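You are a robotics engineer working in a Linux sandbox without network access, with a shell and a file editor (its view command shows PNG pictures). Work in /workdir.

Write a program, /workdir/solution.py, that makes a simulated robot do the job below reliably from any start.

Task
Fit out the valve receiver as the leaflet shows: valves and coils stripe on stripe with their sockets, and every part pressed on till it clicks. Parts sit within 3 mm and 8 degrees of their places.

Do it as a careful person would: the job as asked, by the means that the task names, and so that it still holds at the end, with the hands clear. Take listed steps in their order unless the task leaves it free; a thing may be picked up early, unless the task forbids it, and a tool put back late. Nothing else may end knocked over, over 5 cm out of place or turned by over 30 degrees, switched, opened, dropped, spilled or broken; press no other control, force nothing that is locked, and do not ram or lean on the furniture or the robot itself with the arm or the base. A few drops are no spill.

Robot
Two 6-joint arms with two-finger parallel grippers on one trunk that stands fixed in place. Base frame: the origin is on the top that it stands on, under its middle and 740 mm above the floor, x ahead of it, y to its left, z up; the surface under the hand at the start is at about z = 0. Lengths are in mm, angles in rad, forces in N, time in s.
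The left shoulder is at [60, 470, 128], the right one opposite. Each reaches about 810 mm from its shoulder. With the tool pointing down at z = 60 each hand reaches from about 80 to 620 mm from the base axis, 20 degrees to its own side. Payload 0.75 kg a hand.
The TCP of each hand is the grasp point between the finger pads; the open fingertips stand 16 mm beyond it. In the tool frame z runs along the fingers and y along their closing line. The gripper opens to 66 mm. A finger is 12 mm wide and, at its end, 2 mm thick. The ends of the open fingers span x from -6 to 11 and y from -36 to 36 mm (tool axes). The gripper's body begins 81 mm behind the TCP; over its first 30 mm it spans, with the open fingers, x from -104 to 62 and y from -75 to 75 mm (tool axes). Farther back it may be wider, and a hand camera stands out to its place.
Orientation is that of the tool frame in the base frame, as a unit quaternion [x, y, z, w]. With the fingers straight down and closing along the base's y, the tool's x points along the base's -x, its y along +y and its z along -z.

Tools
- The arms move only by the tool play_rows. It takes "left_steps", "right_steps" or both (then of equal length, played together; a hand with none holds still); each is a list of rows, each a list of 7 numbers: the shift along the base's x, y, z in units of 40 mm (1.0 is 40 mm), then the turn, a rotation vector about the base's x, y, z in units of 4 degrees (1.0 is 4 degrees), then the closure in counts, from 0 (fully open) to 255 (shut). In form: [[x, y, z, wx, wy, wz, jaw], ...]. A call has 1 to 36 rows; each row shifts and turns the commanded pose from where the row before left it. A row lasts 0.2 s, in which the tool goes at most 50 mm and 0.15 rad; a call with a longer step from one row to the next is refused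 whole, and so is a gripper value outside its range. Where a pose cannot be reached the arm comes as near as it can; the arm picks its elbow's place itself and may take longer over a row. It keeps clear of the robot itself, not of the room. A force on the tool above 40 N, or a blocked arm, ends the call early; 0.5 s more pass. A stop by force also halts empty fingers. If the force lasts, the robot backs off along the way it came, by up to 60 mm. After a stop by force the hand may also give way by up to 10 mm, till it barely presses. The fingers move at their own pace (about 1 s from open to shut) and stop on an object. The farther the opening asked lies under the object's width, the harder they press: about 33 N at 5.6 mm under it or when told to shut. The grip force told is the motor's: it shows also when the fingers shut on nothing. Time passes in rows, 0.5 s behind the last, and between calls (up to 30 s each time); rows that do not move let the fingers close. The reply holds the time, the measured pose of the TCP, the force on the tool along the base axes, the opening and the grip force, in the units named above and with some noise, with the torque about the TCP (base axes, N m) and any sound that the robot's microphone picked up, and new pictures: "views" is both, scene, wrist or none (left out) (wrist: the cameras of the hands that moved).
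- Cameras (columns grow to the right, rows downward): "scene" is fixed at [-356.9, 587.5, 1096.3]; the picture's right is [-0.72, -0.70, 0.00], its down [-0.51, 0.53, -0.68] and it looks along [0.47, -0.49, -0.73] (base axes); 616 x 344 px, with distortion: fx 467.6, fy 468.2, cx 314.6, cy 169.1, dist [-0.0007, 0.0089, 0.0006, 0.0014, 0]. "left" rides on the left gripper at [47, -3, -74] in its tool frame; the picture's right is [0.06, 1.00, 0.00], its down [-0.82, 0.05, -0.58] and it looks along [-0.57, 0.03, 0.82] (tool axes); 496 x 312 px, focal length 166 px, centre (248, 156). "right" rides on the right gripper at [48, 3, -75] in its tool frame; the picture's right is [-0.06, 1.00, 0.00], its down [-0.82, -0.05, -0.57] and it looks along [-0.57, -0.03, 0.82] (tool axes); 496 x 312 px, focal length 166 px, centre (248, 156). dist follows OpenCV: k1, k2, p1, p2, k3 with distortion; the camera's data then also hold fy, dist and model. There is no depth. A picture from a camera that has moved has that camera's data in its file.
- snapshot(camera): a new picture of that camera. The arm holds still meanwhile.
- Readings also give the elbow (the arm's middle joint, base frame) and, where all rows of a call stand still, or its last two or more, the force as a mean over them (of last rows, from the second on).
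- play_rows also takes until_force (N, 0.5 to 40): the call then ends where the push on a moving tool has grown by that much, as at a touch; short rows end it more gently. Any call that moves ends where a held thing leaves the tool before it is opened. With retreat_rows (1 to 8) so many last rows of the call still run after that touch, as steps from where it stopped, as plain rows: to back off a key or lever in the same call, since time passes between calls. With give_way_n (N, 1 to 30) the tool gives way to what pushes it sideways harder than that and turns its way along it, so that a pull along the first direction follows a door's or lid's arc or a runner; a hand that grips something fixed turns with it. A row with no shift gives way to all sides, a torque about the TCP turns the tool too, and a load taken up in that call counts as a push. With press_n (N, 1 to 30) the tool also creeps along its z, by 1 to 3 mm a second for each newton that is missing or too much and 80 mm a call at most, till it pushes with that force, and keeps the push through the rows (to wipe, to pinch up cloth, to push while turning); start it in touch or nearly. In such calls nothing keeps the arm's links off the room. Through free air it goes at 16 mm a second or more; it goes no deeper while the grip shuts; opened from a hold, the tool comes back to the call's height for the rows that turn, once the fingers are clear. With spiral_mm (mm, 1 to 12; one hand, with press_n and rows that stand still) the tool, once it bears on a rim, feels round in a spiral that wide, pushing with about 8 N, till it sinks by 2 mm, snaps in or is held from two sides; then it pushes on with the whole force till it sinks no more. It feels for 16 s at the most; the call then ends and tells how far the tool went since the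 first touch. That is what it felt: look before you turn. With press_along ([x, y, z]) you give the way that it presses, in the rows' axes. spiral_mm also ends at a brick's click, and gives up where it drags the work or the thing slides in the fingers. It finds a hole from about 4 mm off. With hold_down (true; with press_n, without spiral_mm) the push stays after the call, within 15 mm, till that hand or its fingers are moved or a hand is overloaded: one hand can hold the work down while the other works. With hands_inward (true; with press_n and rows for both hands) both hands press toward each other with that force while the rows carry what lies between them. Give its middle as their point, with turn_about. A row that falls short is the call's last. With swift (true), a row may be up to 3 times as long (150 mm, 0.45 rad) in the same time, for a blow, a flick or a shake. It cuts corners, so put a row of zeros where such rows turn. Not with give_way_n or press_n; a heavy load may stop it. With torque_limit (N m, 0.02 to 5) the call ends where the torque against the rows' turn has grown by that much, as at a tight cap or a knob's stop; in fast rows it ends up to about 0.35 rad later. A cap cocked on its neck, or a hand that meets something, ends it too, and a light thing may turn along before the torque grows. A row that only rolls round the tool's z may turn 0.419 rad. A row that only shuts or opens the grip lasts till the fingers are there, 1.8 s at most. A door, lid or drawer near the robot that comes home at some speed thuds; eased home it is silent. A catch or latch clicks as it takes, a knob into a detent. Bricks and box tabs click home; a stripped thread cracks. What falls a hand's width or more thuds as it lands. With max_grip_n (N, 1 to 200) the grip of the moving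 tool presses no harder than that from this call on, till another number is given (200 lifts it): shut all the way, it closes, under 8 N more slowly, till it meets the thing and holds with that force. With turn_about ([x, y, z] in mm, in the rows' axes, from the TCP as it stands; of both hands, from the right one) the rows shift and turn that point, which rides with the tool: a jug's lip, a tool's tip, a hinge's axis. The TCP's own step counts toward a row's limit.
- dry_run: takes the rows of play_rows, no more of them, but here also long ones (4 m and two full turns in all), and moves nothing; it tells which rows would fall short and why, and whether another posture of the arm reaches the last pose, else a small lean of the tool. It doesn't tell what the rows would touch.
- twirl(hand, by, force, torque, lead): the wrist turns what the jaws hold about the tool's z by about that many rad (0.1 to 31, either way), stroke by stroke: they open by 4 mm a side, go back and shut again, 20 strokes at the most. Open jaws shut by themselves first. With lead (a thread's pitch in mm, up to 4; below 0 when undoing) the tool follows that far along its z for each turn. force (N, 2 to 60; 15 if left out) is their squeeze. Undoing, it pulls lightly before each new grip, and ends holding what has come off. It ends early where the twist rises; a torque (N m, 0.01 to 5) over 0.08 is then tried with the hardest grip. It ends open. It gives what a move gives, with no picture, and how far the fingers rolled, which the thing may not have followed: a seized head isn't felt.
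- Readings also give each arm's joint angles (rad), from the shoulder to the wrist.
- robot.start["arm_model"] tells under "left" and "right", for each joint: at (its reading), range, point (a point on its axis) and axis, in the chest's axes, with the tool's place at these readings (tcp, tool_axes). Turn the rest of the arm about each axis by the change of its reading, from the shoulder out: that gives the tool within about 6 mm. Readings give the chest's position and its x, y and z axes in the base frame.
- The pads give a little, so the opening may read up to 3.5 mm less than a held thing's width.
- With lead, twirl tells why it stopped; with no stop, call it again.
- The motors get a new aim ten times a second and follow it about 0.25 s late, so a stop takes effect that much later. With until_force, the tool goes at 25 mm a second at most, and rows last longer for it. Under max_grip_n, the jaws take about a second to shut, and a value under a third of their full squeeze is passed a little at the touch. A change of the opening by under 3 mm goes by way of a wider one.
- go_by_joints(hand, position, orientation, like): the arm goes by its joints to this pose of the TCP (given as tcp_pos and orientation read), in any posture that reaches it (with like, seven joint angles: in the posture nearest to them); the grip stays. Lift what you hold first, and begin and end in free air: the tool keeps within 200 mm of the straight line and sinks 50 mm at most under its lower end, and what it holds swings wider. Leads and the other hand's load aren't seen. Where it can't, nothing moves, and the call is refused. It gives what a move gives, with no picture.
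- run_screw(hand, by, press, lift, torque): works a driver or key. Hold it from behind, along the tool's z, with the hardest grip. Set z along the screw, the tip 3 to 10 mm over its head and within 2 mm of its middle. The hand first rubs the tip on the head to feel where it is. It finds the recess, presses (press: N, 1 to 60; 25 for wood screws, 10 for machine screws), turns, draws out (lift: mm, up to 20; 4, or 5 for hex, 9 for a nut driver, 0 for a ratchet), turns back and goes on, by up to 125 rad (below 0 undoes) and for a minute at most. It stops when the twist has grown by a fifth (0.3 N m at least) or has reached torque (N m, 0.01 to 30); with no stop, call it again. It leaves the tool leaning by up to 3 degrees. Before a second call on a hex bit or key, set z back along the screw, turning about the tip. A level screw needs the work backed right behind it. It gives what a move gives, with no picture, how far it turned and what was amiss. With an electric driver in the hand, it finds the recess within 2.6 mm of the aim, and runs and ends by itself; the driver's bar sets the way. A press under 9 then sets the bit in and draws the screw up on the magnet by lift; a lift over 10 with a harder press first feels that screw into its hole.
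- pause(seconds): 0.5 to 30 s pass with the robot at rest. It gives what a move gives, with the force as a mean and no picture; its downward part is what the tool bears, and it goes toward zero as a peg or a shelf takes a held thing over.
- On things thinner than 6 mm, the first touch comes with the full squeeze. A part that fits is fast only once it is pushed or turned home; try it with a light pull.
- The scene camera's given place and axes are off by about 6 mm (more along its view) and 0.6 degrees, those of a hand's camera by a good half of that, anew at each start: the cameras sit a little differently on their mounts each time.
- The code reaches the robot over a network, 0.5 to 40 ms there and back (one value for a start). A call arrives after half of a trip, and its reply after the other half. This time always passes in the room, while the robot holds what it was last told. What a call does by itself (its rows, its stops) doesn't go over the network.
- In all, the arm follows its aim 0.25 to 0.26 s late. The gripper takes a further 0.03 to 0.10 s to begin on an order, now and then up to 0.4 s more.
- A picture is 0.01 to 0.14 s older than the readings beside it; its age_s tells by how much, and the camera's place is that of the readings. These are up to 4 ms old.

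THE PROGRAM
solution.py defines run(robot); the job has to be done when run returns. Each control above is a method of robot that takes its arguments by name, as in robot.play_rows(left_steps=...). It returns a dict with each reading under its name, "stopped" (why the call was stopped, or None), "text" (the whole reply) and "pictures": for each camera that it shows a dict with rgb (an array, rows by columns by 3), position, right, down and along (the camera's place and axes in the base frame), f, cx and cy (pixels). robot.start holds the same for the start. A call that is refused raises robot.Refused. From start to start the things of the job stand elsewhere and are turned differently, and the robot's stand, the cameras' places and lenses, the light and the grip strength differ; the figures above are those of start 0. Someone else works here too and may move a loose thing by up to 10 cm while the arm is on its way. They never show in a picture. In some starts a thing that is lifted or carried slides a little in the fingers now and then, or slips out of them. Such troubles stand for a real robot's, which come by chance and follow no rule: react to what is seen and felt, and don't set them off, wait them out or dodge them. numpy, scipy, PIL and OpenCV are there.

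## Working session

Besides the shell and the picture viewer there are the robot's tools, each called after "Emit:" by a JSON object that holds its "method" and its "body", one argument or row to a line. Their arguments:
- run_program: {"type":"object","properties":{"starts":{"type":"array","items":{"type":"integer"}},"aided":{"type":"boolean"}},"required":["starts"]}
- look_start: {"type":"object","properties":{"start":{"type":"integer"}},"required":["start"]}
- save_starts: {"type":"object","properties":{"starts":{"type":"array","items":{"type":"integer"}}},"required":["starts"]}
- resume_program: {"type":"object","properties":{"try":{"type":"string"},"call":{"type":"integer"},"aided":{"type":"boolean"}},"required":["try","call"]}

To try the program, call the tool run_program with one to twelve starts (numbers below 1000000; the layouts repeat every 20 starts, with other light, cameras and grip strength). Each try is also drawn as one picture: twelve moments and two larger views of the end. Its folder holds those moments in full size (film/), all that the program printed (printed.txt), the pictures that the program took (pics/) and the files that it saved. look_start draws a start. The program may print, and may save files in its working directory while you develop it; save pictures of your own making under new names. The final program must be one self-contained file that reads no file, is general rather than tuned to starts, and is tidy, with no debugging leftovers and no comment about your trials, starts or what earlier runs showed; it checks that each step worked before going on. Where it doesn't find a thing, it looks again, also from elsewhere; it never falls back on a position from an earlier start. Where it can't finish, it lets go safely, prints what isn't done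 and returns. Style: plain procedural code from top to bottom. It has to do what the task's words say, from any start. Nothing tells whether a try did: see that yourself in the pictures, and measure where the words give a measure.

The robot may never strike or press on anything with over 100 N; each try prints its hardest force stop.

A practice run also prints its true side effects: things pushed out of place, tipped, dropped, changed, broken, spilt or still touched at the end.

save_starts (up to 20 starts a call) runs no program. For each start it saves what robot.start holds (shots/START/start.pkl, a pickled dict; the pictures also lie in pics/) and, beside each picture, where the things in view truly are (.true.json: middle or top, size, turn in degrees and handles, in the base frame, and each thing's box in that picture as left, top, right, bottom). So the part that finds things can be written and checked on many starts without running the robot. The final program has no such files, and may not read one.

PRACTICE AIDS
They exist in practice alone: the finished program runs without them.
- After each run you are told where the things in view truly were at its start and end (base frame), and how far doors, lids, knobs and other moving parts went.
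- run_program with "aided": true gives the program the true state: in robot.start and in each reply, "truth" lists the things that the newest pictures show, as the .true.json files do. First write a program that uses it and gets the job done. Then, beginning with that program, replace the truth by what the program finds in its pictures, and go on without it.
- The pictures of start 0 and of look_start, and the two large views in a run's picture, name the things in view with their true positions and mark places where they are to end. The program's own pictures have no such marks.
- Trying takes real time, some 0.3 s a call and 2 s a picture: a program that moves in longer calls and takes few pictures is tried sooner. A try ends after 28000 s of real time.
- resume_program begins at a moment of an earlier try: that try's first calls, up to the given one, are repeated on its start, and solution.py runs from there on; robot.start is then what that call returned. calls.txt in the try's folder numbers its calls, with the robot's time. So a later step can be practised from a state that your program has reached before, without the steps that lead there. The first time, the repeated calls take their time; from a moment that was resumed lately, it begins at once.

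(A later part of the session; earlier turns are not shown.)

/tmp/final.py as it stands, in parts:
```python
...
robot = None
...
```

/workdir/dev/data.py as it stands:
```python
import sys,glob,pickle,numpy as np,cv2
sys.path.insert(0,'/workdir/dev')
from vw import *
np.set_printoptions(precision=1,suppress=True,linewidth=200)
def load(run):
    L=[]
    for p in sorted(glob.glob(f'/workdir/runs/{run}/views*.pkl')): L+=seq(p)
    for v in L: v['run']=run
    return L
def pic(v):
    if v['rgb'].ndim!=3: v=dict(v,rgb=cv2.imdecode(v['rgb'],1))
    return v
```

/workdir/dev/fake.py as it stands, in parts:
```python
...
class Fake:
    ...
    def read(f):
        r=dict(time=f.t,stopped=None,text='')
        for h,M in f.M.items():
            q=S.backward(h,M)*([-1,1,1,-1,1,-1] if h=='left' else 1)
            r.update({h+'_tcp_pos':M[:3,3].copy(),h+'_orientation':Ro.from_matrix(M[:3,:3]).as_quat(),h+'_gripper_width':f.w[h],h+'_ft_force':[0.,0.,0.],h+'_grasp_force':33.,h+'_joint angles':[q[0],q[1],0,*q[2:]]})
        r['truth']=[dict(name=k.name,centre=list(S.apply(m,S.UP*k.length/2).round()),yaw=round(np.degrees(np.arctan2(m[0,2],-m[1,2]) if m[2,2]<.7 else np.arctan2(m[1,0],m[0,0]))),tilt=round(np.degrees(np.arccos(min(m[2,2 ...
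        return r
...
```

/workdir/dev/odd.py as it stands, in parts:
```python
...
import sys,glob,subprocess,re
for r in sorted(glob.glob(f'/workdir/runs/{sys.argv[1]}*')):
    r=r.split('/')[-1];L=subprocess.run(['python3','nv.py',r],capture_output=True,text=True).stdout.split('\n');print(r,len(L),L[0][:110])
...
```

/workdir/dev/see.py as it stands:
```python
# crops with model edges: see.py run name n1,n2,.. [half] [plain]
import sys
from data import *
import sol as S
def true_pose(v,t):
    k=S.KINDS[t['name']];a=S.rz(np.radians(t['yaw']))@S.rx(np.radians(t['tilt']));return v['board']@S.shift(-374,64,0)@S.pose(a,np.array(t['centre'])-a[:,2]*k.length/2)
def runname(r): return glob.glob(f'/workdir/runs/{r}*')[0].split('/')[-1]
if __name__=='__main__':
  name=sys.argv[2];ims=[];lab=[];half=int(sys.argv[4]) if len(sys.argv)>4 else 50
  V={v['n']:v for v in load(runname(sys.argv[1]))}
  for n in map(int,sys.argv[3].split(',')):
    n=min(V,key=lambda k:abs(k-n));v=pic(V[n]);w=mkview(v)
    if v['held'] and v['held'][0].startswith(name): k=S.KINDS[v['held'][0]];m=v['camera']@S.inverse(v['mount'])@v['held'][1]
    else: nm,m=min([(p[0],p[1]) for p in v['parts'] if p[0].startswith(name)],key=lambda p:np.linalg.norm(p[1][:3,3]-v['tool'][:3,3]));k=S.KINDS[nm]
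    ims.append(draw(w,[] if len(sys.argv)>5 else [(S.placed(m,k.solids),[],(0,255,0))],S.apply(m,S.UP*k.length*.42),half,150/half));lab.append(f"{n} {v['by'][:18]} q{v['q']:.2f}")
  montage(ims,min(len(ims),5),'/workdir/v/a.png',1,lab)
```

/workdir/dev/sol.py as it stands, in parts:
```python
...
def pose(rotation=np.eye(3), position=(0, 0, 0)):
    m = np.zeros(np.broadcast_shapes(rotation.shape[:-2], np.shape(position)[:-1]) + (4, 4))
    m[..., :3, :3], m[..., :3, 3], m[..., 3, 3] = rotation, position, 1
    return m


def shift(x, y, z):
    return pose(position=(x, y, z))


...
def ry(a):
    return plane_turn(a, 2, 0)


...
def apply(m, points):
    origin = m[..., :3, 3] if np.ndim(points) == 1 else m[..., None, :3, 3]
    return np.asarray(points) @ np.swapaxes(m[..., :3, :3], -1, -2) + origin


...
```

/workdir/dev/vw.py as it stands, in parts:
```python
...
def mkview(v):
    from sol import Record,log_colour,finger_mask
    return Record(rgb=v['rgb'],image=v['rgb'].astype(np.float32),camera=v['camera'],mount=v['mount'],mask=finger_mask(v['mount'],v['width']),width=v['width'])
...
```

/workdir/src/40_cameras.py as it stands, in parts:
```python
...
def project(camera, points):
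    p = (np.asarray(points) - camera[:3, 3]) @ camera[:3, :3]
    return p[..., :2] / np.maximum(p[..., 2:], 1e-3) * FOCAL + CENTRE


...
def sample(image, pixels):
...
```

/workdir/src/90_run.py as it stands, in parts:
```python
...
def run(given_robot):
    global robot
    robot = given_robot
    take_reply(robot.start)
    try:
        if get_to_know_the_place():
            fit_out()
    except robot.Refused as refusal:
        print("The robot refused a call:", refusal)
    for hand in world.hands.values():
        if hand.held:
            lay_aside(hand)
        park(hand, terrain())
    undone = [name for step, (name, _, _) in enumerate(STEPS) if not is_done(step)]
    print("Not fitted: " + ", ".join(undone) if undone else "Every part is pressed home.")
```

View /workdir/runs/031_start13/pics/000_scene.png

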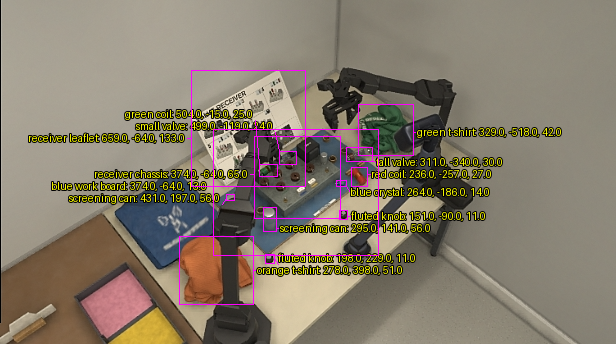

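```bash
cd /workdir; ls runs | tr '\n' ' ' | head -c 3000; echo; cat dev/dbg.py | head -70; cat dev/rep.py | head -50
```

```text
002_start0 003_start0 003_start1 003_start2 004_start2 005_start19 005_start2 006_start19 006_start2 007_start2 008_start2 009_start2 010_start2 011_start2 012_start2 013_start2 014_start0 014_start19 014_start2 014_start9 015_start20 015_start21 015_start22 015_start23 015_start24 015_start25 015_start26 015_start27 015_start28 015_start29 016_start30 016_start31 016_start32 016_start33 016_start34 016_start35 016_start36 016_start37 016_start38 016_start39 017_start40 017_start41 017_start42 017_start43 017_start44 017_start45 018_start43 019_start43 020_start43 021_start46 021_start47 021_start48 021_start49 021_start50 021_start63 022_start51 022_start52 022_start53 022_start54 022_start55 022_start56 023_start57 023_start58 023_start59 023_start69 023_start70 023_start72 024_start61 024_start62 024_start64 024_start65 024_start78 024_start79 025_start60 025_start66 025_start67 025_start68 025_start81 025_start83 026_start100 026_start101 026_start102 026_start103 026_start104 026_start105 029_start100 029_start238 030_start100 030_start106 030_start107 030_start108 030_start270 030_start278 031_start13 
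import pickle,time,os,sys,traceback
np.set_printoptions(precision=1,suppress=True,linewidth=200)
cv2.setNumThreads(1)
OUT=open('notes.txt','w');CALLS=open('replies.pkl','wb');LIMIT=1050
def desc(M): return '(%d,%d,%d h%d l%d r%d)'%(*M[:3,3],np.degrees(np.arctan2(-M[0,1],M[1,1])),np.degrees(np.arctan2(-M[2,0],-M[2,2])),np.degrees(np.arcsin(M[2,1])))
def fmt(w):
    if isinstance(w,np.ndarray): return desc(w) if w.shape==(4,4) else '['+' '.join(('%.2f' if abs(np.linalg.norm(w)-1)<1e-6 else '%.1f')%x for x in w)+']'
    if isinstance(w,(float,np.floating)): return '%.2f'%w
    if isinstance(w,(list,tuple)): return '['+' '.join(fmt(x) for x in w if not (isinstance(x,str) and x==''))+']'
    return str(w)
def note(*w): print('%d %.0f'%(robot.n,world.reading['time']),*map(fmt,w),file=OUT,flush=True)
class Log:
    def __init__(s,r): s.r=r;s.start=r.start;s.Refused=r.Refused;s.n=0
    def __getattr__(s,n):
        def f(**k):
            if s.n>LIMIT: raise RuntimeError('call limit')
            r=getattr(s.r,n)(**k);s.n+=1
            pickle.dump((s.n,n,sys._getframe(1).f_back.f_back.f_code.co_name,{a:np.float32(b) for a,b in k.items() if a not in('camera','hand')},{a:b for a,b in r.items() if a not in('pictures','text','truth')}),CALLS);CALLS.flush()
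            if r.get('stopped') or r.get('heard'): note('!!',n,r.get('stopped'),r.get('heard'))
            return r
        return f
def TRUE(): return shift(374,-64,0)@inverse(world.board)
_look=look;NV=[0]
def look(hand):
    v=_look(hand);v.truth=world.reading.get('truth') or [];v.n=robot.n;k=hand.held
    d=dict(n=robot.n,rgb=cv2.imencode('.png',v.image.astype(np.uint8))[1],board=world.board,camera=v.camera,q=v.quality,side=hand.side,mount=v.mount,width=opening(hand),joints=v.joints,errors=hand.errors,truth=v.truth,tool=tool(hand),by=sys._getframe(1).f_code.co_name+'/'+sys._getframe(2).f_code.co_name,
           held=k and (k.kind.name,hand.grip,k.stripe),parts=[(p.kind.name,p.pose,p.stripe,p.seated,bool(p.hand)) for p in world.parts])
    with open('views%d.pkl'%(NV[0]//100),'ab') as f: pickle.dump(d,f)
    NV[0]+=1
    if k:
        c=apply(TRUE()@tool(hand)@hand.grip,UP*k.kind.length/2);T=[t for t in v.truth if t['name']==k.kind.name]
        if T: t=min(T,key=lambda t:np.linalg.norm(c-t['centre']));note('   true held',np.array(t['centre'])-c,t['yaw'],t['tilt'])
    return v
_run=run
def run(r):
    t0=time.time()
    try: _run(Log(r))
    except Exception: traceback.print_exc(file=OUT);print(traceback.format_exc()[-400:])
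    note('END');print('real %.0f cpu %.0f calls %d views %d seated %d'%(time.time()-t0,time.process_time(),robot.n,NV[0],sum(p.seated for p in world.parts)))
_map=map_room
def map_room(*a):
    _map(*a);np.save('heights.npy',world.heights.astype(np.float16))
# restore the program's state from a logged view
from see import *
cv2.setNumThreads(1)
def restore(v,against=False):
    v=pic(v);w=S.world;w.board=v['board'];w.receiver=S.placed(w.board,S.receiver_solids());w.parts=[];w.fixtures=[]
    hand=S.Record(side=v['side'],held=None,grip=np.eye(4))
    for name,m,stripe,seated,held in v['parts']:
        p=S.new_part(S.KINDS[name],m);p.stripe=stripe;p.seated=seated;p.ends=1;w.parts.append(p)
        if held: p.hand=hand;hand.held=p;hand.grip=v['held'][1]
    view=mkview(v);view.quality=v['q']
    if against: S.set_against(view)
    return hand,view
def TRUE(v): return S.shift(374,-64,0)@S.inverse(v['board'])
def error(v,kind,m):
    """true minus estimated: centre, tilt, yaw"""
    m=TRUE(v)@m;c=S.apply(m,S.UP*kind.length/2);T=[t for t in v['truth'] if t['name']==kind.name]
    if not T: return None
    t=min(T,key=lambda t:np.linalg.norm(c-t['centre']))
    return np.array(t['centre'])-c,t['tilt'],np.degrees(np.arccos(m[2,2].clip(-1,1))),t['yaw'],np.degrees(np.arctan2(m[1,0],m[0,0]))
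def runs(pattern): return [p.split('/')[-1] for p in sorted(glob.glob(f'/workdir/runs/{pattern}*'))]
def desc(M): return '(%d,%d,%d h%d l%d r%d)'%(*M[:3,3],np.degrees(np.arctan2(-M[0,1],M[1,1])),np.degrees(np.arctan2(-M[2,0],-M[2,2])),np.degrees(np.arcsin(M[2,1])))
def full(run,n):
    """whole world at the last view up to call n"""
    run=runname(run);V=[v for v in load(run) if v['n']<=n];hand,view=restore(V[-1]);w=S.world
    w.heights=np.load(f'/workdir/runs/{run}/heights.npy').astype(np.float32);w.hands={}
    R=[];f=open(f'/workdir/runs/{run}/replies.pkl','rb');w.reading={}
    while 1:
        try:r=pickle.load(f)
        except EOFError:break
        if r[0]<=n: w.reading.update(r[4])
    for side in ('left','right'):
        v=[v for v in V if v['side']==side][-1]
        w.hands[side]=S.Record(side=side,errors=v['errors'],held=hand.held if side==hand.side else None,grip=hand.grip if side==hand.side else np.eye(4),jaw=0,slack=np.zeros(6),idle=0,mount=v['mount'])
    for p in w.parts:
        if p.hand: p.hand=w.hands[hand.side]
    return w
def named(name): return [p for p in S.world.parts if p.kind.name.startswith(name)]
import pickle
np.set_printoptions(precision=1,suppress=True,linewidth=200)
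```

```bash
cd /workdir/dev; cat > t_leaf.py <<'E'
from rep import *
names='026_start100 026_start101 026_start102 026_start103 026_start104 026_start105 030_start106 030_start107 030_start108 023_start69 030_start270 022_start51 023_start72 022_start53 022_start54 022_start55 022_start56 023_start57 030_start278 024_start79'.split()
def rect(views,pts):
    best=(-1,None)
    for v in views:
        view=mkview(pic(v));px=S.project(view.camera,pts)
        front=((pts-view.camera[:3,3])@view.camera[:3,2])>20
        ok=(1-S.sample(view.mask,px))*front
        area=np.abs(np.cross(px[1:,1:]-px[:-1,1:],px[1:,1:]-px[1:,:-1]))
        sc=(np.minimum(np.sqrt(area),1.0)*ok[1:,1:]).mean()*ok.mean()**2
        if sc>best[0]: best=(sc,S.sample(view.image,px)*ok[...,None])
    return np.uint8(np.clip(best[1]*1.3,0,255))
A=[];B=[]
for n in names:
    V=[v for v in load(n) if v['n']<56];board=V[-1]['board']
    y,x=np.meshgrid(np.linspace(145,-145,290),np.linspace(88,-88,176))
    A.append(rect(V,S.apply(board,np.dstack([x,y,0*x+62]).reshape(-1,3)).reshape(176,290,3)))
    y,z=np.meshgrid(np.linspace(210,-210,290),np.linspace(297,0,205))
    m=board@S.shift(190,0,0)@S.pose(S.ry(np.radians(27)),(10.5,0,2))
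    B.append(rect(load(n)[::2],S.apply(m,np.dstack([0*y,y,z]).reshape(-1,3)).reshape(205,290,3)))
for k,I in (('a',A),('b',B)):
    cv2.imwrite(f'/workdir/v/{k}.png',np.vstack([np.hstack(I[i:i+5]) for i in range(0,20,5)])[...,::-1])
E
timeout 550 python3 t_leaf.py 2>&1 | tail -5
```

```text
Traceback (most recent call last):
  File "/workdir/dev/t_leaf.py", line 15, in <module>
    V=[v for v in load(n) if v['n']<56];board=V[-1]['board']
                                              ~^^^^
IndexError: list index out of range
```

```bash
cd /workdir/dev; cat see.py | head -30; for d in ../runs/02[1-6]* ../runs/030*; do echo -n "$(basename $d):$(ls $d | grep -c views) "; done; df -h /workdir | tail -1
```

```text
# crops with model edges: see.py run name n1,n2,.. [half] [plain]
import sys
from data import *
import sol as S
def true_pose(v,t):
    k=S.KINDS[t['name']];a=S.rz(np.radians(t['yaw']))@S.rx(np.radians(t['tilt']));return v['board']@S.shift(-374,64,0)@S.pose(a,np.array(t['centre'])-a[:,2]*k.length/2)
def runname(r): return glob.glob(f'/workdir/runs/{r}*')[0].split('/')[-1]
if __name__=='__main__':
  name=sys.argv[2];ims=[];lab=[];half=int(sys.argv[4]) if len(sys.argv)>4 else 50
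  V={v['n']:v for v in load(runname(sys.argv[1]))}
  for n in map(int,sys.argv[3].split(',')):
    n=min(V,key=lambda k:abs(k-n));v=pic(V[n]);w=mkview(v)
    if v['held'] and v['held'][0].startswith(name): k=S.KINDS[v['held'][0]];m=v['camera']@S.inverse(v['mount'])@v['held'][1]
    else: nm,m=min([(p[0],p[1]) for p in v['parts'] if p[0].startswith(name)],key=lambda p:np.linalg.norm(p[1][:3,3]-v['tool'][:3,3]));k=S.KINDS[nm]
    ims.append(draw(w,[] if len(sys.argv)>5 else [(S.placed(m,k.solids),[],(0,255,0))],S.apply(m,S.UP*k.length*.42),half,150/half));lab.append(f"{n} {v['by'][:18]} q{v['q']:.2f}")
  montage(ims,min(len(ims),5),'/workdir/v/a.png',1,lab)
021_start46:2 021_start47:2 021_start48:3 021_start49:2 021_start50:2 021_start63:2 022_start51:2 022_start52:2 022_start53:2 022_start54:2 022_start55:2 022_start56:2 023_start57:2 023_start58:2 023_start59:2 023_start69:2 023_start70:2 023_start72:2 024_start61:2 024_start62:2 024_start64:2 024_start65:2 024_start78:2 024_start79:2 025_start60:2 025_start66:2 025_start67:2 025_start68:2 025_start81:2 025_start83:2 026_start100:0 026_start101:2 026_start102:2 026_start103:2 026_start104:2 026_start105:2 030_start100:2 030_start106:2 030_start107:2 030_start108:2 030_start270:2 030_start278:2 /dev/vda        252G  5.9G   76G   8% /
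```

```bash
cd /workdir/dev; sed -i 's/026_start100/030_start100/' t_leaf.py; timeout 550 python3 t_leaf.py 2>&1 | tail -5
```

```text
/workdir/dev/t_leaf.py:9: DeprecationWarning: Arrays of 2-dimensional vectors are deprecated. Use arrays of 3-dimensional vectors instead. (deprecated in NumPy 2.0)
  area=np.abs(np.cross(px[1:,1:]-px[:-1,1:],px[1:,1:]-px[1:,:-1]))
```

View /workdir/v/a.png

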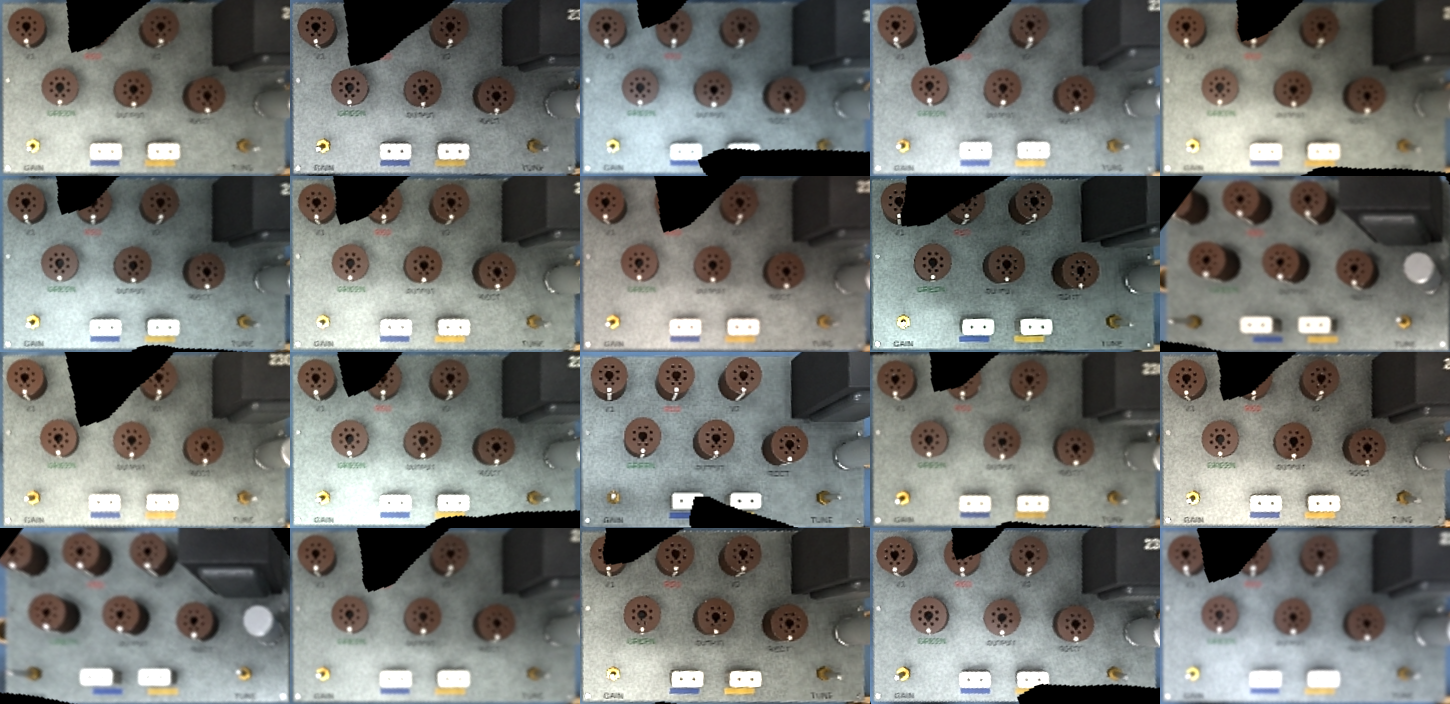

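View /workdir/v/b.png

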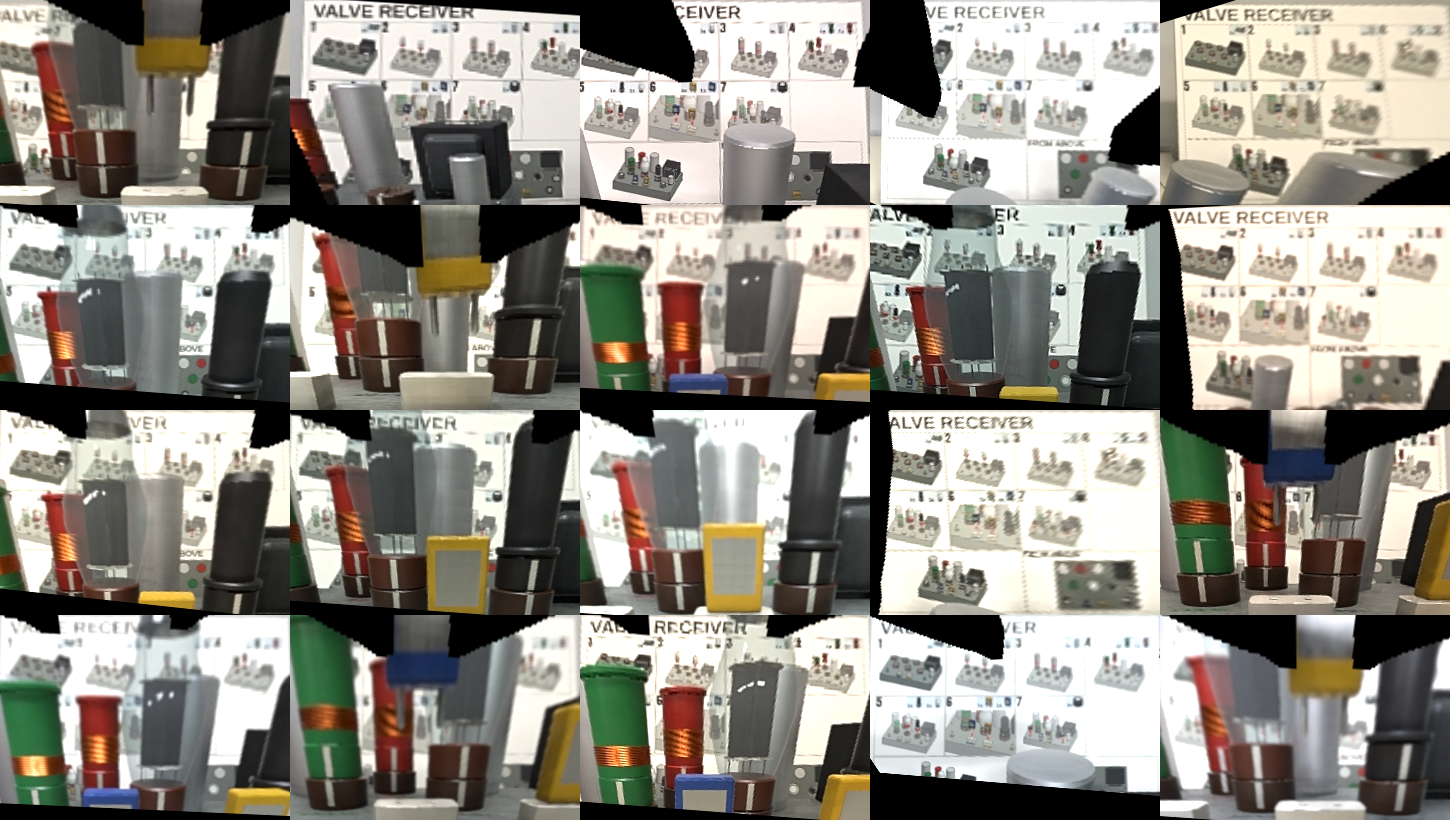

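```bash
cd /workdir; python3 - <<'E'
p='src/90_run.py';s=open(p).read()
s=s.replace('''    except robot.Refused as refusal:
        print("The robot refused a call:", refusal)
''','''    except (robot.Refused, ValueError) as trouble:
        print("Stopped early:", trouble)
''')
open(p,'w').write(s)
E
python3 dev/final.py /workdir/solution.py; grep -n -i -E "start [0-9]|trial|run [0-9]|layout|debug|todo|open\(" solution.py | head; md5sum solution.py
```

```text
unused local access_cost cost
2385 lines
9d88659d5b55a752bb4f13044e53dd94  solution.py
```

Emit:
{"method": "run_program", "body": {
  "starts": [309,311,312,313,314,315]
}}

```text
start 309: the program ran to its end; ended at 2298 s after 1003 calls; force stops 0; side effects: none; picture: runs/032_start309/film.png
truly, at the start (base frame, mm): small valve middle [221.0, 74.0, 24.0], turned 25.0 degrees; small valve middle [523.0, -78.0, 24.0], turned 40.0 degrees; tall valve middle [500.0, -347.0, 30.0], turned -119.0 degrees; black metal valve middle [187.0, -257.0, 42.0], turned -52.0 degrees; red coil middle [308.0, -331.0, 25.0], turned -174.0 degrees; green coil middle [402.0, -262.0, 25.0], turned -27.0 degrees; blue crystal middle [203.0, 30.0, 10.0], turned -14.0 degrees; yellow crystal middle [174.0, -93.0, 5.0], turned -22.0 degrees; screening can middle [612.0, 182.0, 47.0], turned 8.0 degrees; fluted knob middle [110.0, 133.0, 11.0], turned 99.0 degrees; screening can middle [508.0, 7.0, 56.0], turned -62.0 degrees; fluted knob middle [247.0, -37.0, 20.0], turned -14.0 degrees; receiver chassis middle [374.0, -64.0, 65.0], turned -90.0 degrees; blue work board middle [374.0, -64.0, 13.0], turned -90.0 degrees; orange t-shirt middle [278.0, 398.0, 51.0], its own corners (two of the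 hem, then the upper outer ends) [[279.0, 484.0, 1.0], [250.0, 446.0, 2.0], [187.0, 320.0, 1.0], [207.0, 464.0, 1.0]], the middle of its top edge [241.0, 344.0, 77.0], 11% lying open; receiver leaflet middle [661.0, -69.0, 133.0], turned -90.0 degrees
truly, at the end (base frame, mm): tall valve middle [372.0, -50.0, 117.0], turned -89.0 degrees; black metal valve middle [366.0, -120.0, 103.0], turned -91.0 degrees; red coil middle [432.0, -12.0, 101.0], turned -88.0 degrees; green coil middle [374.0, 20.0, 101.0], turned -89.0 degrees; blue crystal middle [205.0, 30.0, 10.0], turned 78.0 degrees; yellow crystal middle [312.0, -80.0, 81.0], turned 90.0 degrees; screening can middle [432.0, 52.0, 106.0], turned 23.0 degrees; fluted knob middle [316.0, -164.0, 76.0], turned -7.0 degrees; screening can middle [432.0, -76.0, 106.0], turned -92.0 degrees; fluted knob middle [316.0, 48.0, 76.0], turned -59.0 degrees; orange t-shirt middle [278.0, 398.0, 51.0], its own corners (two of the hem, then the upper outer ends) [[279.0, 484.0, 1.0], [250.0, 446.0, 2.0], [187.0, 320.0, 1.0], [207.0, 464.0, 1.0]], the middle of its top edge [241.0, 344.0, 77.0], 11% lying open; green t-shirt middle [329.0, -518.0, 42.0], its own corners (two of the hem, then the upper outer ends) [[293.0, -397.0, 2.0], [195.0, -551.0, 11.0], [266.0, -576.0, 11.0], [343.0, -464.0, 1.0]], the middle of its top edge [277.0, -623.0, 8.0], 12% lying open; folded blue t-shirt middle [582.0, 387.0, 29.0], turned -89.0 degrees; grey caddy middle [319.0, 688.0, 21.0], turned -90.0 degrees; folded blue t-shirt middle [588.0, 394.0, 10.0], turned -91.0 degrees; receiver chassis middle [374.0, -64.0, 65.0], turned -90.0 degrees
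Not fitted: blue crystal

start 311: the program ran to its end; ended at 961 s after 552 calls; force stops 0; side effects: none; picture: runs/032_start311/film.png
truly, at the start (base frame, mm): small valve middle [223.0, 81.0, 24.0], turned 30.0 degrees; small valve middle [305.0, 214.0, 24.0], turned -53.0 degrees; tall valve middle [216.0, -192.0, 29.0], turned -6.0 degrees; black metal valve middle [550.0, -326.0, 42.0], turned 118.0 degrees; red coil middle [207.0, 8.0, 23.0], turned -54.0 degrees; green coil middle [532.0, -391.0, 40.0], turned 164.0 degrees; blue crystal middle [185.0, -307.0, 5.0], turned -2.0 degrees; yellow crystal middle [188.0, -91.0, 5.0], turned 111.0 degrees; screening can middle [520.0, 14.0, 56.0], turned 127.0 degrees; fluted knob middle [223.0, 197.0, 20.0], turned -171.0 degrees; screening can middle [512.0, 121.0, 56.0], turned -126.0 degrees; fluted knob middle [107.0, 12.0, 11.0], turned -152.0 degrees; receiver chassis middle [374.0, -64.0, 65.0], turned -90.0 degrees; blue work board middle [374.0, -64.0, 13.0], turned -90.0 degrees; green t-shirt middle [328.0, -518.0, 42.0], its own corners (two of the hem, then the upper outer ends) [[292.0, -397.0, 2.0], [195.0, -551.0, 11.0], [265.0, -576.0, 11.0], [342.0, -465.0, 1.0]], the middle of its top edge [277.0, -623.0, 8.0], 12% lying open; receiver leaflet middle [659.0, -64.0, 133.0], turned -90.0 degrees
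truly, at the end (base frame, mm): tall valve middle [372.0, -50.0, 117.0], turned -90.0 degrees; black metal valve middle [366.0, -120.0, 103.0], turned -89.0 degrees; red coil middle [432.0, -12.0, 101.0], turned -89.0 degrees; green coil middle [374.0, 20.0, 101.0], turned -88.0 degrees; blue crystal middle [312.0, -24.0, 81.0], turned 90.0 degrees; yellow crystal middle [312.0, -80.0, 81.0], turned 91.0 degrees; screening can middle [432.0, -76.0, 106.0], turned 122.0 degrees; fluted knob middle [316.0, 48.0, 76.0], turned -157.0 degrees; screening can middle [432.0, 52.0, 106.0], turned -112.0 degrees; fluted knob middle [316.0, -164.0, 76.0], turned 101.0 degrees; orange t-shirt middle [278.0, 398.0, 51.0], its own corners (two of the hem, then the upper outer ends) [[279.0, 484.0, 1.0], [250.0, 446.0, 2.0], [187.0, 320.0, 1.0], [208.0, 464.0, 1.0]], the middle of its top edge [241.0, 344.0, 77.0], 11% lying open; green t-shirt middle [328.0, -518.0, 42.0], its own corners (two of the hem, then the upper outer ends) [[292.0, -397.0, 2.0], [195.0, -551.0, 11.0], [265.0, -576.0, 11.0], [342.0, -465.0, 1.0]], the middle of its top edge [277.0, -623.0, 8.0], 12% lying open; grey caddy middle [319.0, 688.0, 21.0], turned -90.0 degrees; folded blue t-shirt middle [583.0, 387.0, 29.0], turned -89.0 degrees; folded blue t-shirt middle [588.0, 393.0, 10.0], turned -91.0 degrees; receiver chassis middle [374.0, -64.0, 65.0], turned -90.0 degrees
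Every part is pressed home.

start 312: the program ran to its end; ended at 1424 s after 734 calls; force stops 0; side effects: none; picture: runs/032_start312/film.png
truly, at the start (base frame, mm): small valve middle [146.0, 45.0, 15.0], turned -10.0 degrees; small valve middle [549.0, -85.0, 15.0], turned 2.0 degrees; tall valve middle [445.0, -369.0, 22.0], turned 75.0 degrees; black metal valve middle [550.0, -325.0, 42.0], turned 2.0 degrees; red coil middle [245.0, -71.0, 25.0], turned 34.0 degrees; green coil middle [177.0, -59.0, 40.0], turned 121.0 degrees; blue crystal middle [192.0, -304.0, 5.0], turned -10.0 degrees; yellow crystal middle [378.0, -388.0, 5.0], turned -179.0 degrees; screening can middle [557.0, 189.0, 47.0], turned -99.0 degrees; fluted knob middle [241.0, 219.0, 20.0], turned 30.0 degrees; screening can middle [488.0, 152.0, 56.0], turned 35.0 degrees; fluted knob middle [315.0, 122.0, 20.0], turned 150.0 degrees; receiver chassis middle [374.0, -64.0, 65.0], turned -90.0 degrees; blue work board middle [374.0, -64.0, 13.0], turned -90.0 degrees; green t-shirt middle [328.0, -518.0, 42.0], its own corners (two of the hem, then the upper outer ends) [[292.0, -397.0, 2.0], [195.0, -551.0, 11.0], [265.0, -576.0, 11.0], [342.0, -465.0, 1.0]], the middle of its top edge [277.0, -623.0, 8.0], 12% lying open; receiver leaflet middle [659.0, -64.0, 133.0], turned -90.0 degrees
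truly, at the end (base frame, mm): tall valve middle [371.0, -50.0, 117.0], turned -88.0 degrees; black metal valve middle [365.0, -120.0, 103.0], turned -90.0 degrees; red coil middle [431.0, -12.0, 101.0], turned -90.0 degrees; green coil middle [373.0, 20.0, 101.0], turned -89.0 degrees; blue crystal middle [311.0, -24.0, 81.0], turned -89.0 degrees; yellow crystal middle [311.0, -80.0, 81.0], turned -92.0 degrees; screening can middle [431.0, -76.0, 106.0], turned -85.0 degrees; fluted knob middle [315.0, 48.0, 76.0], turned 10.0 degrees; screening can middle [431.0, 52.0, 106.0], turned 22.0 degrees; fluted knob middle [315.0, -164.0, 76.0], turned -115.0 degrees; orange t-shirt middle [278.0, 398.0, 51.0], its own corners (two of the hem, then the upper outer ends) [[279.0, 484.0, 1.0], [250.0, 446.0, 2.0], [187.0, 320.0, 1.0], [208.0, 464.0, 1.0]], the middle of its top edge [241.0, 344.0, 77.0], 11% lying open; green t-shirt middle [329.0, -518.0, 42.0], its own corners (two of the hem, then the upper outer ends) [[292.0, -397.0, 2.0], [195.0, -551.0, 11.0], [265.0, -576.0, 11.0], [342.0, -465.0, 1.0]], the middle of its top edge [277.0, -623.0, 8.0], 12% lying open; grey caddy middle [319.0, 688.0, 21.0], turned -90.0 degrees; folded blue t-shirt middle [583.0, 387.0, 29.0], turned -89.0 degrees; folded blue t-shirt middle [588.0, 393.0, 10.0], turned -91.0 degrees; receiver chassis middle [373.0, -64.0, 65.0], turned -90.0 degrees
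Every part is pressed home.

start 313: the program ran to its end; ended at 970 s after 563 calls; force stops 0; side effects: none; picture: runs/032_start313/film.png
truly, at the start (base frame, mm): small valve middle [490.0, 112.0, 24.0], turned 180.0 degrees; small valve middle [499.0, -119.0, 24.0], turned 179.0 degrees; tall valve middle [310.0, -340.0, 30.0], turned 68.0 degrees; black metal valve middle [495.0, -384.0, 42.0], turned -139.0 degrees; red coil middle [236.0, -257.0, 27.0], turned -101.0 degrees; green coil middle [504.0, -16.0, 25.0], turned -1.0 degrees; blue crystal middle [264.0, -186.0, 14.0], turned -60.0 degrees; yellow crystal middle [533.0, -247.0, 14.0], turned -22.0 degrees; screening can middle [431.0, 197.0, 56.0], turned 36.0 degrees; fluted knob middle [198.0, 229.0, 11.0], turned 46.0 degrees; screening can middle [295.0, 141.0, 56.0], turned -104.0 degrees; fluted knob middle [151.0, -90.0, 11.0], turned 106.0 degrees; receiver chassis middle [374.0, -64.0, 65.0], turned -90.0 degrees; blue work board middle [374.0, -64.0, 13.0], turned -90.0 degrees; receiver leaflet middle [659.0, -64.0, 133.0], turned -90.0 degrees; orange t-shirt middle [278.0, 398.0, 51.0], its own corners (two of the hem, then the upper outer ends) [[279.0, 484.0, 1.0], [250.0, 446.0, 2.0], [187.0, 320.0, 1.0], [208.0, 464.0, 1.0]], the middle of its top edge [241.0, 344.0, 77.0], 11% lying open
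truly, at the end (base frame, mm): tall valve middle [372.0, -50.0, 117.0], turned -89.0 degrees; black metal valve middle [366.0, -120.0, 103.0], turned -89.0 degrees; red coil middle [432.0, -12.0, 101.0], turned -90.0 degrees; green coil middle [374.0, 20.0, 101.0], turned -89.0 degrees; blue crystal middle [312.0, -24.0, 81.0], turned 90.0 degrees; yellow crystal middle [312.0, -80.0, 81.0], turned 91.0 degrees; screening can middle [432.0, 52.0, 106.0], turned 55.0 degrees; fluted knob middle [316.0, -164.0, 76.0], turned 32.0 degrees; screening can middle [432.0, -76.0, 106.0], turned -128.0 degrees; fluted knob middle [316.0, 48.0, 76.0], turned 122.0 degrees; orange t-shirt middle [278.0, 398.0, 51.0], its own corners (two of the hem, then the upper outer ends) [[279.0, 484.0, 1.0], [250.0, 446.0, 2.0], [187.0, 320.0, 1.0], [208.0, 464.0, 1.0]], the middle of its top edge [241.0, 344.0, 77.0], 11% lying open; green t-shirt middle [328.0, -518.0, 42.0], its own corners (two of the hem, then the upper outer ends) [[292.0, -397.0, 2.0], [195.0, -551.0, 11.0], [265.0, -576.0, 11.0], [342.0, -465.0, 1.0]], the middle of its top edge [277.0, -623.0, 8.0], 12% lying open; grey caddy middle [319.0, 688.0, 21.0], turned -90.0 degrees; folded blue t-shirt middle [583.0, 387.0, 29.0], turned -89.0 degrees; folded blue t-shirt middle [588.0, 393.0, 10.0], turned -91.0 degrees; receiver chassis middle [374.0, -64.0, 65.0], turned -90.0 degrees
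Every part is pressed home.

start 314: the program ran to its end; ended at 1085 s after 632 calls; force stops 0; side effects: none; picture: runs/032_start314/film.png
truly, at the start (base frame, mm): small valve middle [141.0, 119.0, 15.0], turned -3.0 degrees; small valve middle [272.0, 179.0, 24.0], turned -149.0 degrees; tall valve middle [281.0, -282.0, 31.0], turned 95.0 degrees; black metal valve middle [207.0, -219.0, 22.0], turned -89.0 degrees; red coil middle [374.0, -334.0, 51.0], turned 150.0 degrees; green coil middle [227.0, -87.0, 24.0], turned 62.0 degrees; blue crystal middle [448.0, -388.0, 5.0], turned 103.0 degrees; yellow crystal middle [528.0, -294.0, 14.0], turned 127.0 degrees; screening can middle [522.0, 198.0, 56.0], turned -18.0 degrees; fluted knob middle [519.0, -38.0, 20.0], turned 180.0 degrees; screening can middle [449.0, 145.0, 56.0], turned -137.0 degrees; fluted knob middle [116.0, -18.0, 11.0], turned -63.0 degrees; receiver chassis middle [374.0, -64.0, 65.0], turned -90.0 degrees; blue work board middle [374.0, -64.0, 13.0], turned -90.0 degrees; green t-shirt middle [328.0, -518.0, 42.0], its own corners (two of the hem, then the upper outer ends) [[292.0, -397.0, 2.0], [195.0, -551.0, 11.0], [265.0, -576.0, 11.0], [342.0, -465.0, 1.0]], the middle of its top edge [277.0, -623.0, 8.0], 12% lying open; receiver leaflet middle [666.0, -62.0, 133.0], turned -90.0 degrees
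truly, at the end (base frame, mm): tall valve middle [372.0, -50.0, 117.0], turned -89.0 degrees; black metal valve middle [366.0, -120.0, 103.0], turned -90.0 degrees; red coil middle [432.0, -12.0, 101.0], turned -89.0 degrees; green coil middle [374.0, 20.0, 101.0], turned -89.0 degrees; blue crystal middle [312.0, -24.0, 81.0], turned -89.0 degrees; yellow crystal middle [312.0, -80.0, 81.0], turned 90.0 degrees; screening can middle [432.0, -76.0, 106.0], turned -37.0 degrees; fluted knob middle [316.0, 48.0, 76.0], turned -175.0 degrees; screening can middle [432.0, 52.0, 106.0], turned -112.0 degrees; fluted knob middle [316.0, -164.0, 76.0], turned 68.0 degrees; orange t-shirt middle [278.0, 398.0, 51.0], its own corners (two of the hem, then the upper outer ends) [[279.0, 484.0, 1.0], [250.0, 446.0, 2.0], [187.0, 320.0, 1.0], [208.0, 464.0, 1.0]], the middle of its top edge [241.0, 344.0, 77.0], 11% lying open; green t-shirt middle [329.0, -518.0, 42.0], its own corners (two of the hem, then the upper outer ends) [[292.0, -397.0, 2.0], [195.0, -551.0, 11.0], [265.0, -576.0, 11.0], [342.0, -465.0, 1.0]], the middle of its top edge [277.0, -623.0, 8.0], 12% lying open; grey caddy middle [319.0, 688.0, 21.0], turned -90.0 degrees; folded blue t-shirt middle [583.0, 387.0, 29.0], turned -89.0 degrees; folded blue t-shirt middle [588.0, 393.0, 10.0], turned -91.0 degrees; receiver chassis middle [374.0, -64.0, 65.0], turned -90.0 degrees
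Every part is pressed home.

start 315: the program ran to its end; ended at 1227 s after 704 calls; force stops 0; side effects: none; picture: runs/032_start315/film.png
truly, at the start (base frame, mm): small valve middle [467.0, 169.0, 24.0], turned 53.0 degrees; small valve middle [154.0, 129.0, 15.0], turned 91.0 degrees; tall valve middle [526.0, -373.0, 21.0], turned 128.0 degrees; black metal valve middle [509.0, -164.0, 24.0], turned -82.0 degrees; red coil middle [203.0, -10.0, 40.0], turned -50.0 degrees; green coil middle [320.0, -327.0, 24.0], turned 1.0 degrees; blue crystal middle [425.0, -293.0, 14.0], turned -117.0 degrees; yellow crystal middle [408.0, -326.0, 14.0], turned 79.0 degrees; screening can middle [301.0, 131.0, 56.0], turned 13.0 degrees; fluted knob middle [196.0, 229.0, 11.0], turned -4.0 degrees; screening can middle [503.0, 21.0, 56.0], turned 11.0 degrees; fluted knob middle [225.0, -182.0, 20.0], turned -106.0 degrees; receiver chassis middle [374.0, -64.0, 65.0], turned -90.0 degrees; blue work board middle [374.0, -64.0, 13.0], turned -90.0 degrees; orange t-shirt middle [278.0, 398.0, 51.0], its own corners (two of the hem, then the upper outer ends) [[279.0, 484.0, 1.0], [250.0, 446.0, 2.0], [187.0, 320.0, 1.0], [207.0, 464.0, 1.0]], the middle of its top edge [241.0, 344.0, 77.0], 11% lying open; receiver leaflet middle [659.0, -64.0, 133.0], turned -90.0 degrees
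truly, at the end (base frame, mm): tall valve middle [372.0, -50.0, 117.0], turned -90.0 degrees; black metal valve middle [366.0, -120.0, 103.0], turned -90.0 degrees; red coil middle [432.0, -12.0, 101.0], turned -88.0 degrees; green coil middle [374.0, 20.0, 101.0], turned -89.0 degrees; blue crystal middle [312.0, -24.0, 81.0], turned 90.0 degrees; yellow crystal middle [312.0, -80.0, 81.0], turned 90.0 degrees; screening can middle [432.0, 52.0, 106.0], turned 64.0 degrees; fluted knob middle [316.0, 48.0, 76.0], turned -18.0 degrees; screening can middle [432.0, -76.0, 106.0], turned -20.0 degrees; fluted knob middle [316.0, -164.0, 76.0], turned -163.0 degrees; orange t-shirt middle [278.0, 398.0, 51.0], its own corners (two of the hem, then the upper outer ends) [[279.0, 484.0, 1.0], [250.0, 446.0, 2.0], [187.0, 320.0, 1.0], [207.0, 464.0, 1.0]], the middle of its top edge [241.0, 344.0, 77.0], 11% lying open; green t-shirt middle [329.0, -518.0, 42.0], its own corners (two of the hem, then the upper outer ends) [[293.0, -397.0, 2.0], [195.0, -551.0, 11.0], [266.0, -576.0, 11.0], [343.0, -464.0, 1.0]], the middle of its top edge [277.0, -623.0, 8.0], 12% lying open; grey caddy middle [319.0, 688.0, 21.0], turned -90.0 degrees; folded blue t-shirt middle [582.0, 387.0, 29.0], turned -89.0 degrees; folded blue t-shirt middle [588.0, 394.0, 10.0], turned -91.0 degrees; receiver chassis middle [374.0, -64.0, 65.0], turned -90.0 degrees
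Every part is pressed home.
```

```bash
cd /workdir/runs/032_start309; ls; ls pics | wc -l; ls pics | tail -5; head -5 calls.txt; tail -3 calls.txt; cat pics/$(ls pics | grep json | tail -1)
```

```text
calls.txt
film
film.png
pics
printed.txt
solution.py
606
993_right.png
996_right.json
996_right.png
998_right.json
998_right.png
1 4.3 s play_rows
2 11.0 s play_rows
3 11.0 s snapshot
4 17.7 s play_rows
5 17.8 s snapshot
1001 2294.8 s play_rows
1002 2294.9 s snapshot
1003 2298.4 s play_rows
{"position": [110.6, -54.7, 229.8], "right": [0.1532, 0.9879, -0.0222], "down": [0.5949, -0.0743, 0.8003], "along": [0.789, -0.1358, -0.5992], "f": 166.0, "cx": 248.0, "cy": 156.0, "age_s": 0.023}
```

View /workdir/runs/032_start309/film.png

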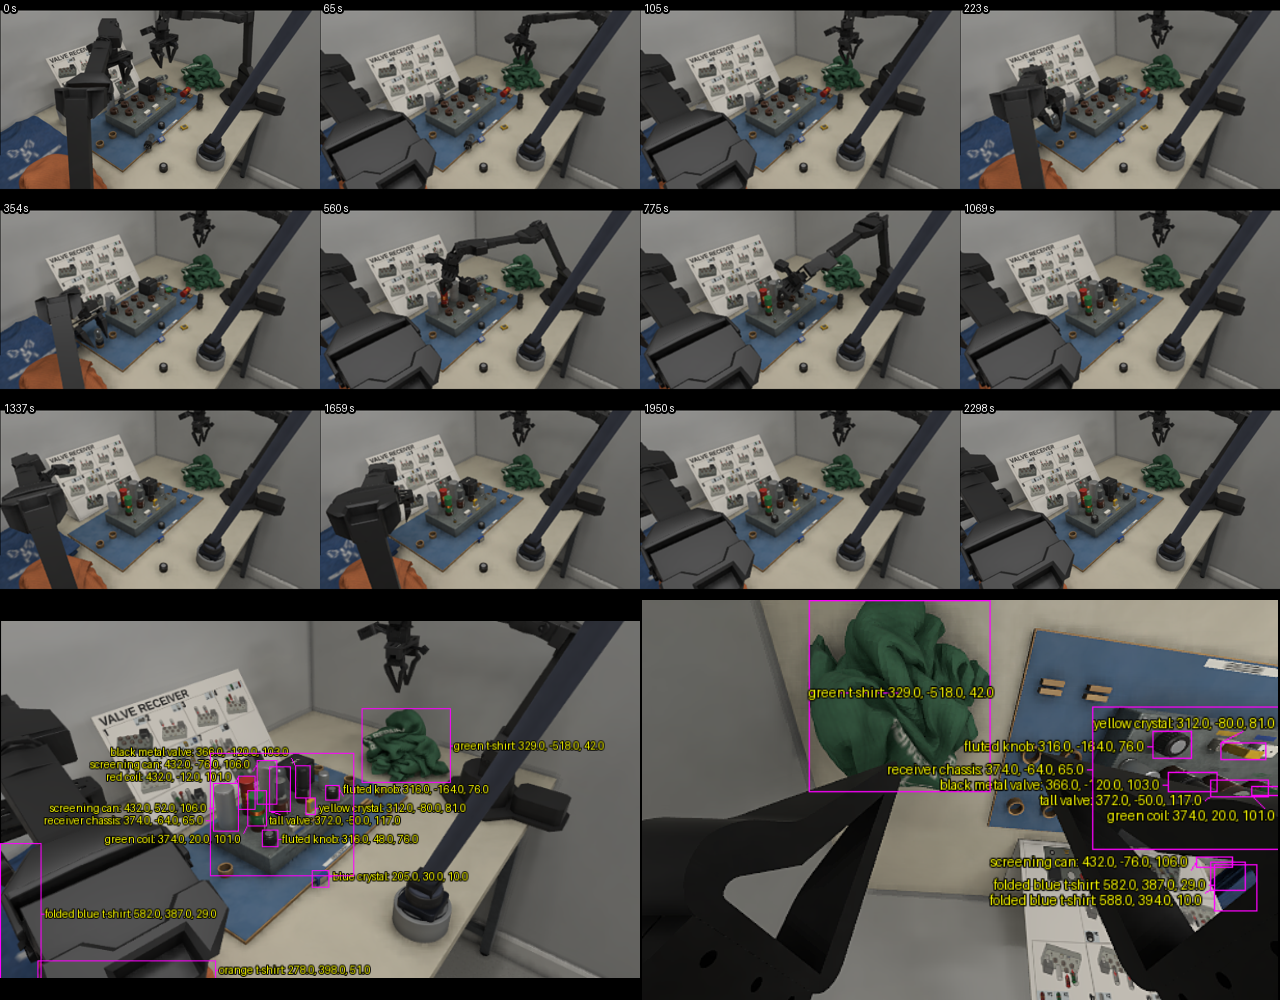

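```bash
cd /workdir/dev; cat > crops.py <<'E'
# crops.py RUN x y z [maxdist] [a b]: crops of a non-debug run's pictures round a point
import sys,glob,json,cv2,numpy as np
run=glob.glob(f'/workdir/runs/{sys.argv[1]}*')[0];p=np.array(list(map(float,sys.argv[2:5])));far=float(sys.argv[5]) if len(sys.argv)>5 else 260
a,b=(int(sys.argv[6]),int(sys.argv[7])) if len(sys.argv)>7 else (0,9999)
out=[]
for f in sorted(glob.glob(run+'/pics/*.json'),key=lambda f:int(f.split('/')[-1].split('_')[0])):
    n=int(f.split('/')[-1].split('_')[0])
    if 'scene' in f or not a<=n<=b: continue
    c=json.load(open(f));d=p-c['position'];z=d@c['along']
    if z<20 or np.linalg.norm(d)>far: continue
    u,v=d@c['right']/z*166+248,d@c['down']/z*166+156
    if not(20<u<476 and 20<v<250): continue
    h=int(np.clip(166*55/z,30,90));im=cv2.getRectSubPix(cv2.imread(f[:-5]+'.png'),(2*h,2*h),(u,v));im=cv2.resize(im,(150,150),interpolation=cv2.INTER_CUBIC)
    cv2.putText(im,f'{n}{f.split("_")[-1][0]} {np.linalg.norm(d):.0f}',(2,12),0,.42,(0,255,255),1);out.append(im)
print(len(out));out=out[::len(out)//60+1]
out+=[0*out[0]]*(-len(out)%10)
cv2.imwrite('/workdir/v/a.png',np.vstack([np.hstack(out[i:i+10]) for i in range(0,len(out),10)]))
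E
python3 crops.py 032_start309 203 30 10 290; python3 - <<'E'
import json,glob
# compact call pattern
L=[l.split() for l in open('/workdir/runs/032_start309/calls.txt')]
s=''
for l in L:
    n=int(l[0])
    if n%100==0: s+='\n%d(%s) '%(n,l[1])
    s+='S' if l[3]=='snapshot' else '.'
print(s)
E
```

```text
49
..S.S..S.S..S.S.S.S.S.S..S.S.S.S.S.S.S.S.S.S.S.S..S.S.S..S.S......S.S...........S.S.......S.S......
100(240.2) .....S..S.S.S.S.......S.S........S.S........S.S..........S.S......S..S..............S.S.S.......S.S.
200(419.2) ..................S..S.S......S.S..................S.S.S......S.S.........S.S......S.S..............
300(576.5) ....S.S.S......S..S..........S.S.S......S.S............S.S.S......S.S......S..........S..S..S.S.S...
400(759.3) ....S.S...........S.S.S.S.S......S.S..........S.S.S......S..S.............S..S..S.......S..S.S..S.S.
500(959.6) .S.S.........S...S.S..S..S.S..S..S..S..S..S..S..S..S..S..S..S..S..S.S.S.S.S.S..S.S.S.S..S.S.S.S.S.S.
600(1231.5) .S..S..S.S..S..S..S.S..S.S..S.S.S.S.S.S..S.S.S.S.S.S.S.S.S.S..S..S..S..S..S..S..S..S..S.S..S.S.S.S.S
700(1532.5) .S..S.S.S.S.S.S.S.S.S.S..S..S..S.S..S.S..S.S..S.S..S..S..S.S.......S.S..............S..S.S......S.S.
800(1764.3) ............S..S.S.S.S.S.S..S.S.S.S.S.S.S.S.S.S..S..S..S..S..S..S..S..S..S.S..S.S.S.S.S.S..S.S.S.S.S
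900(2004.6) .S.S.S.S.S..S..S..S..S..S.S..S.S..S.S..S.S..S.S.S.S.S.S..S.S.S.S.S.S.S.S.S.S..S.S..S..S..S.S..S..S..
1000(2292.1) S.S.
```

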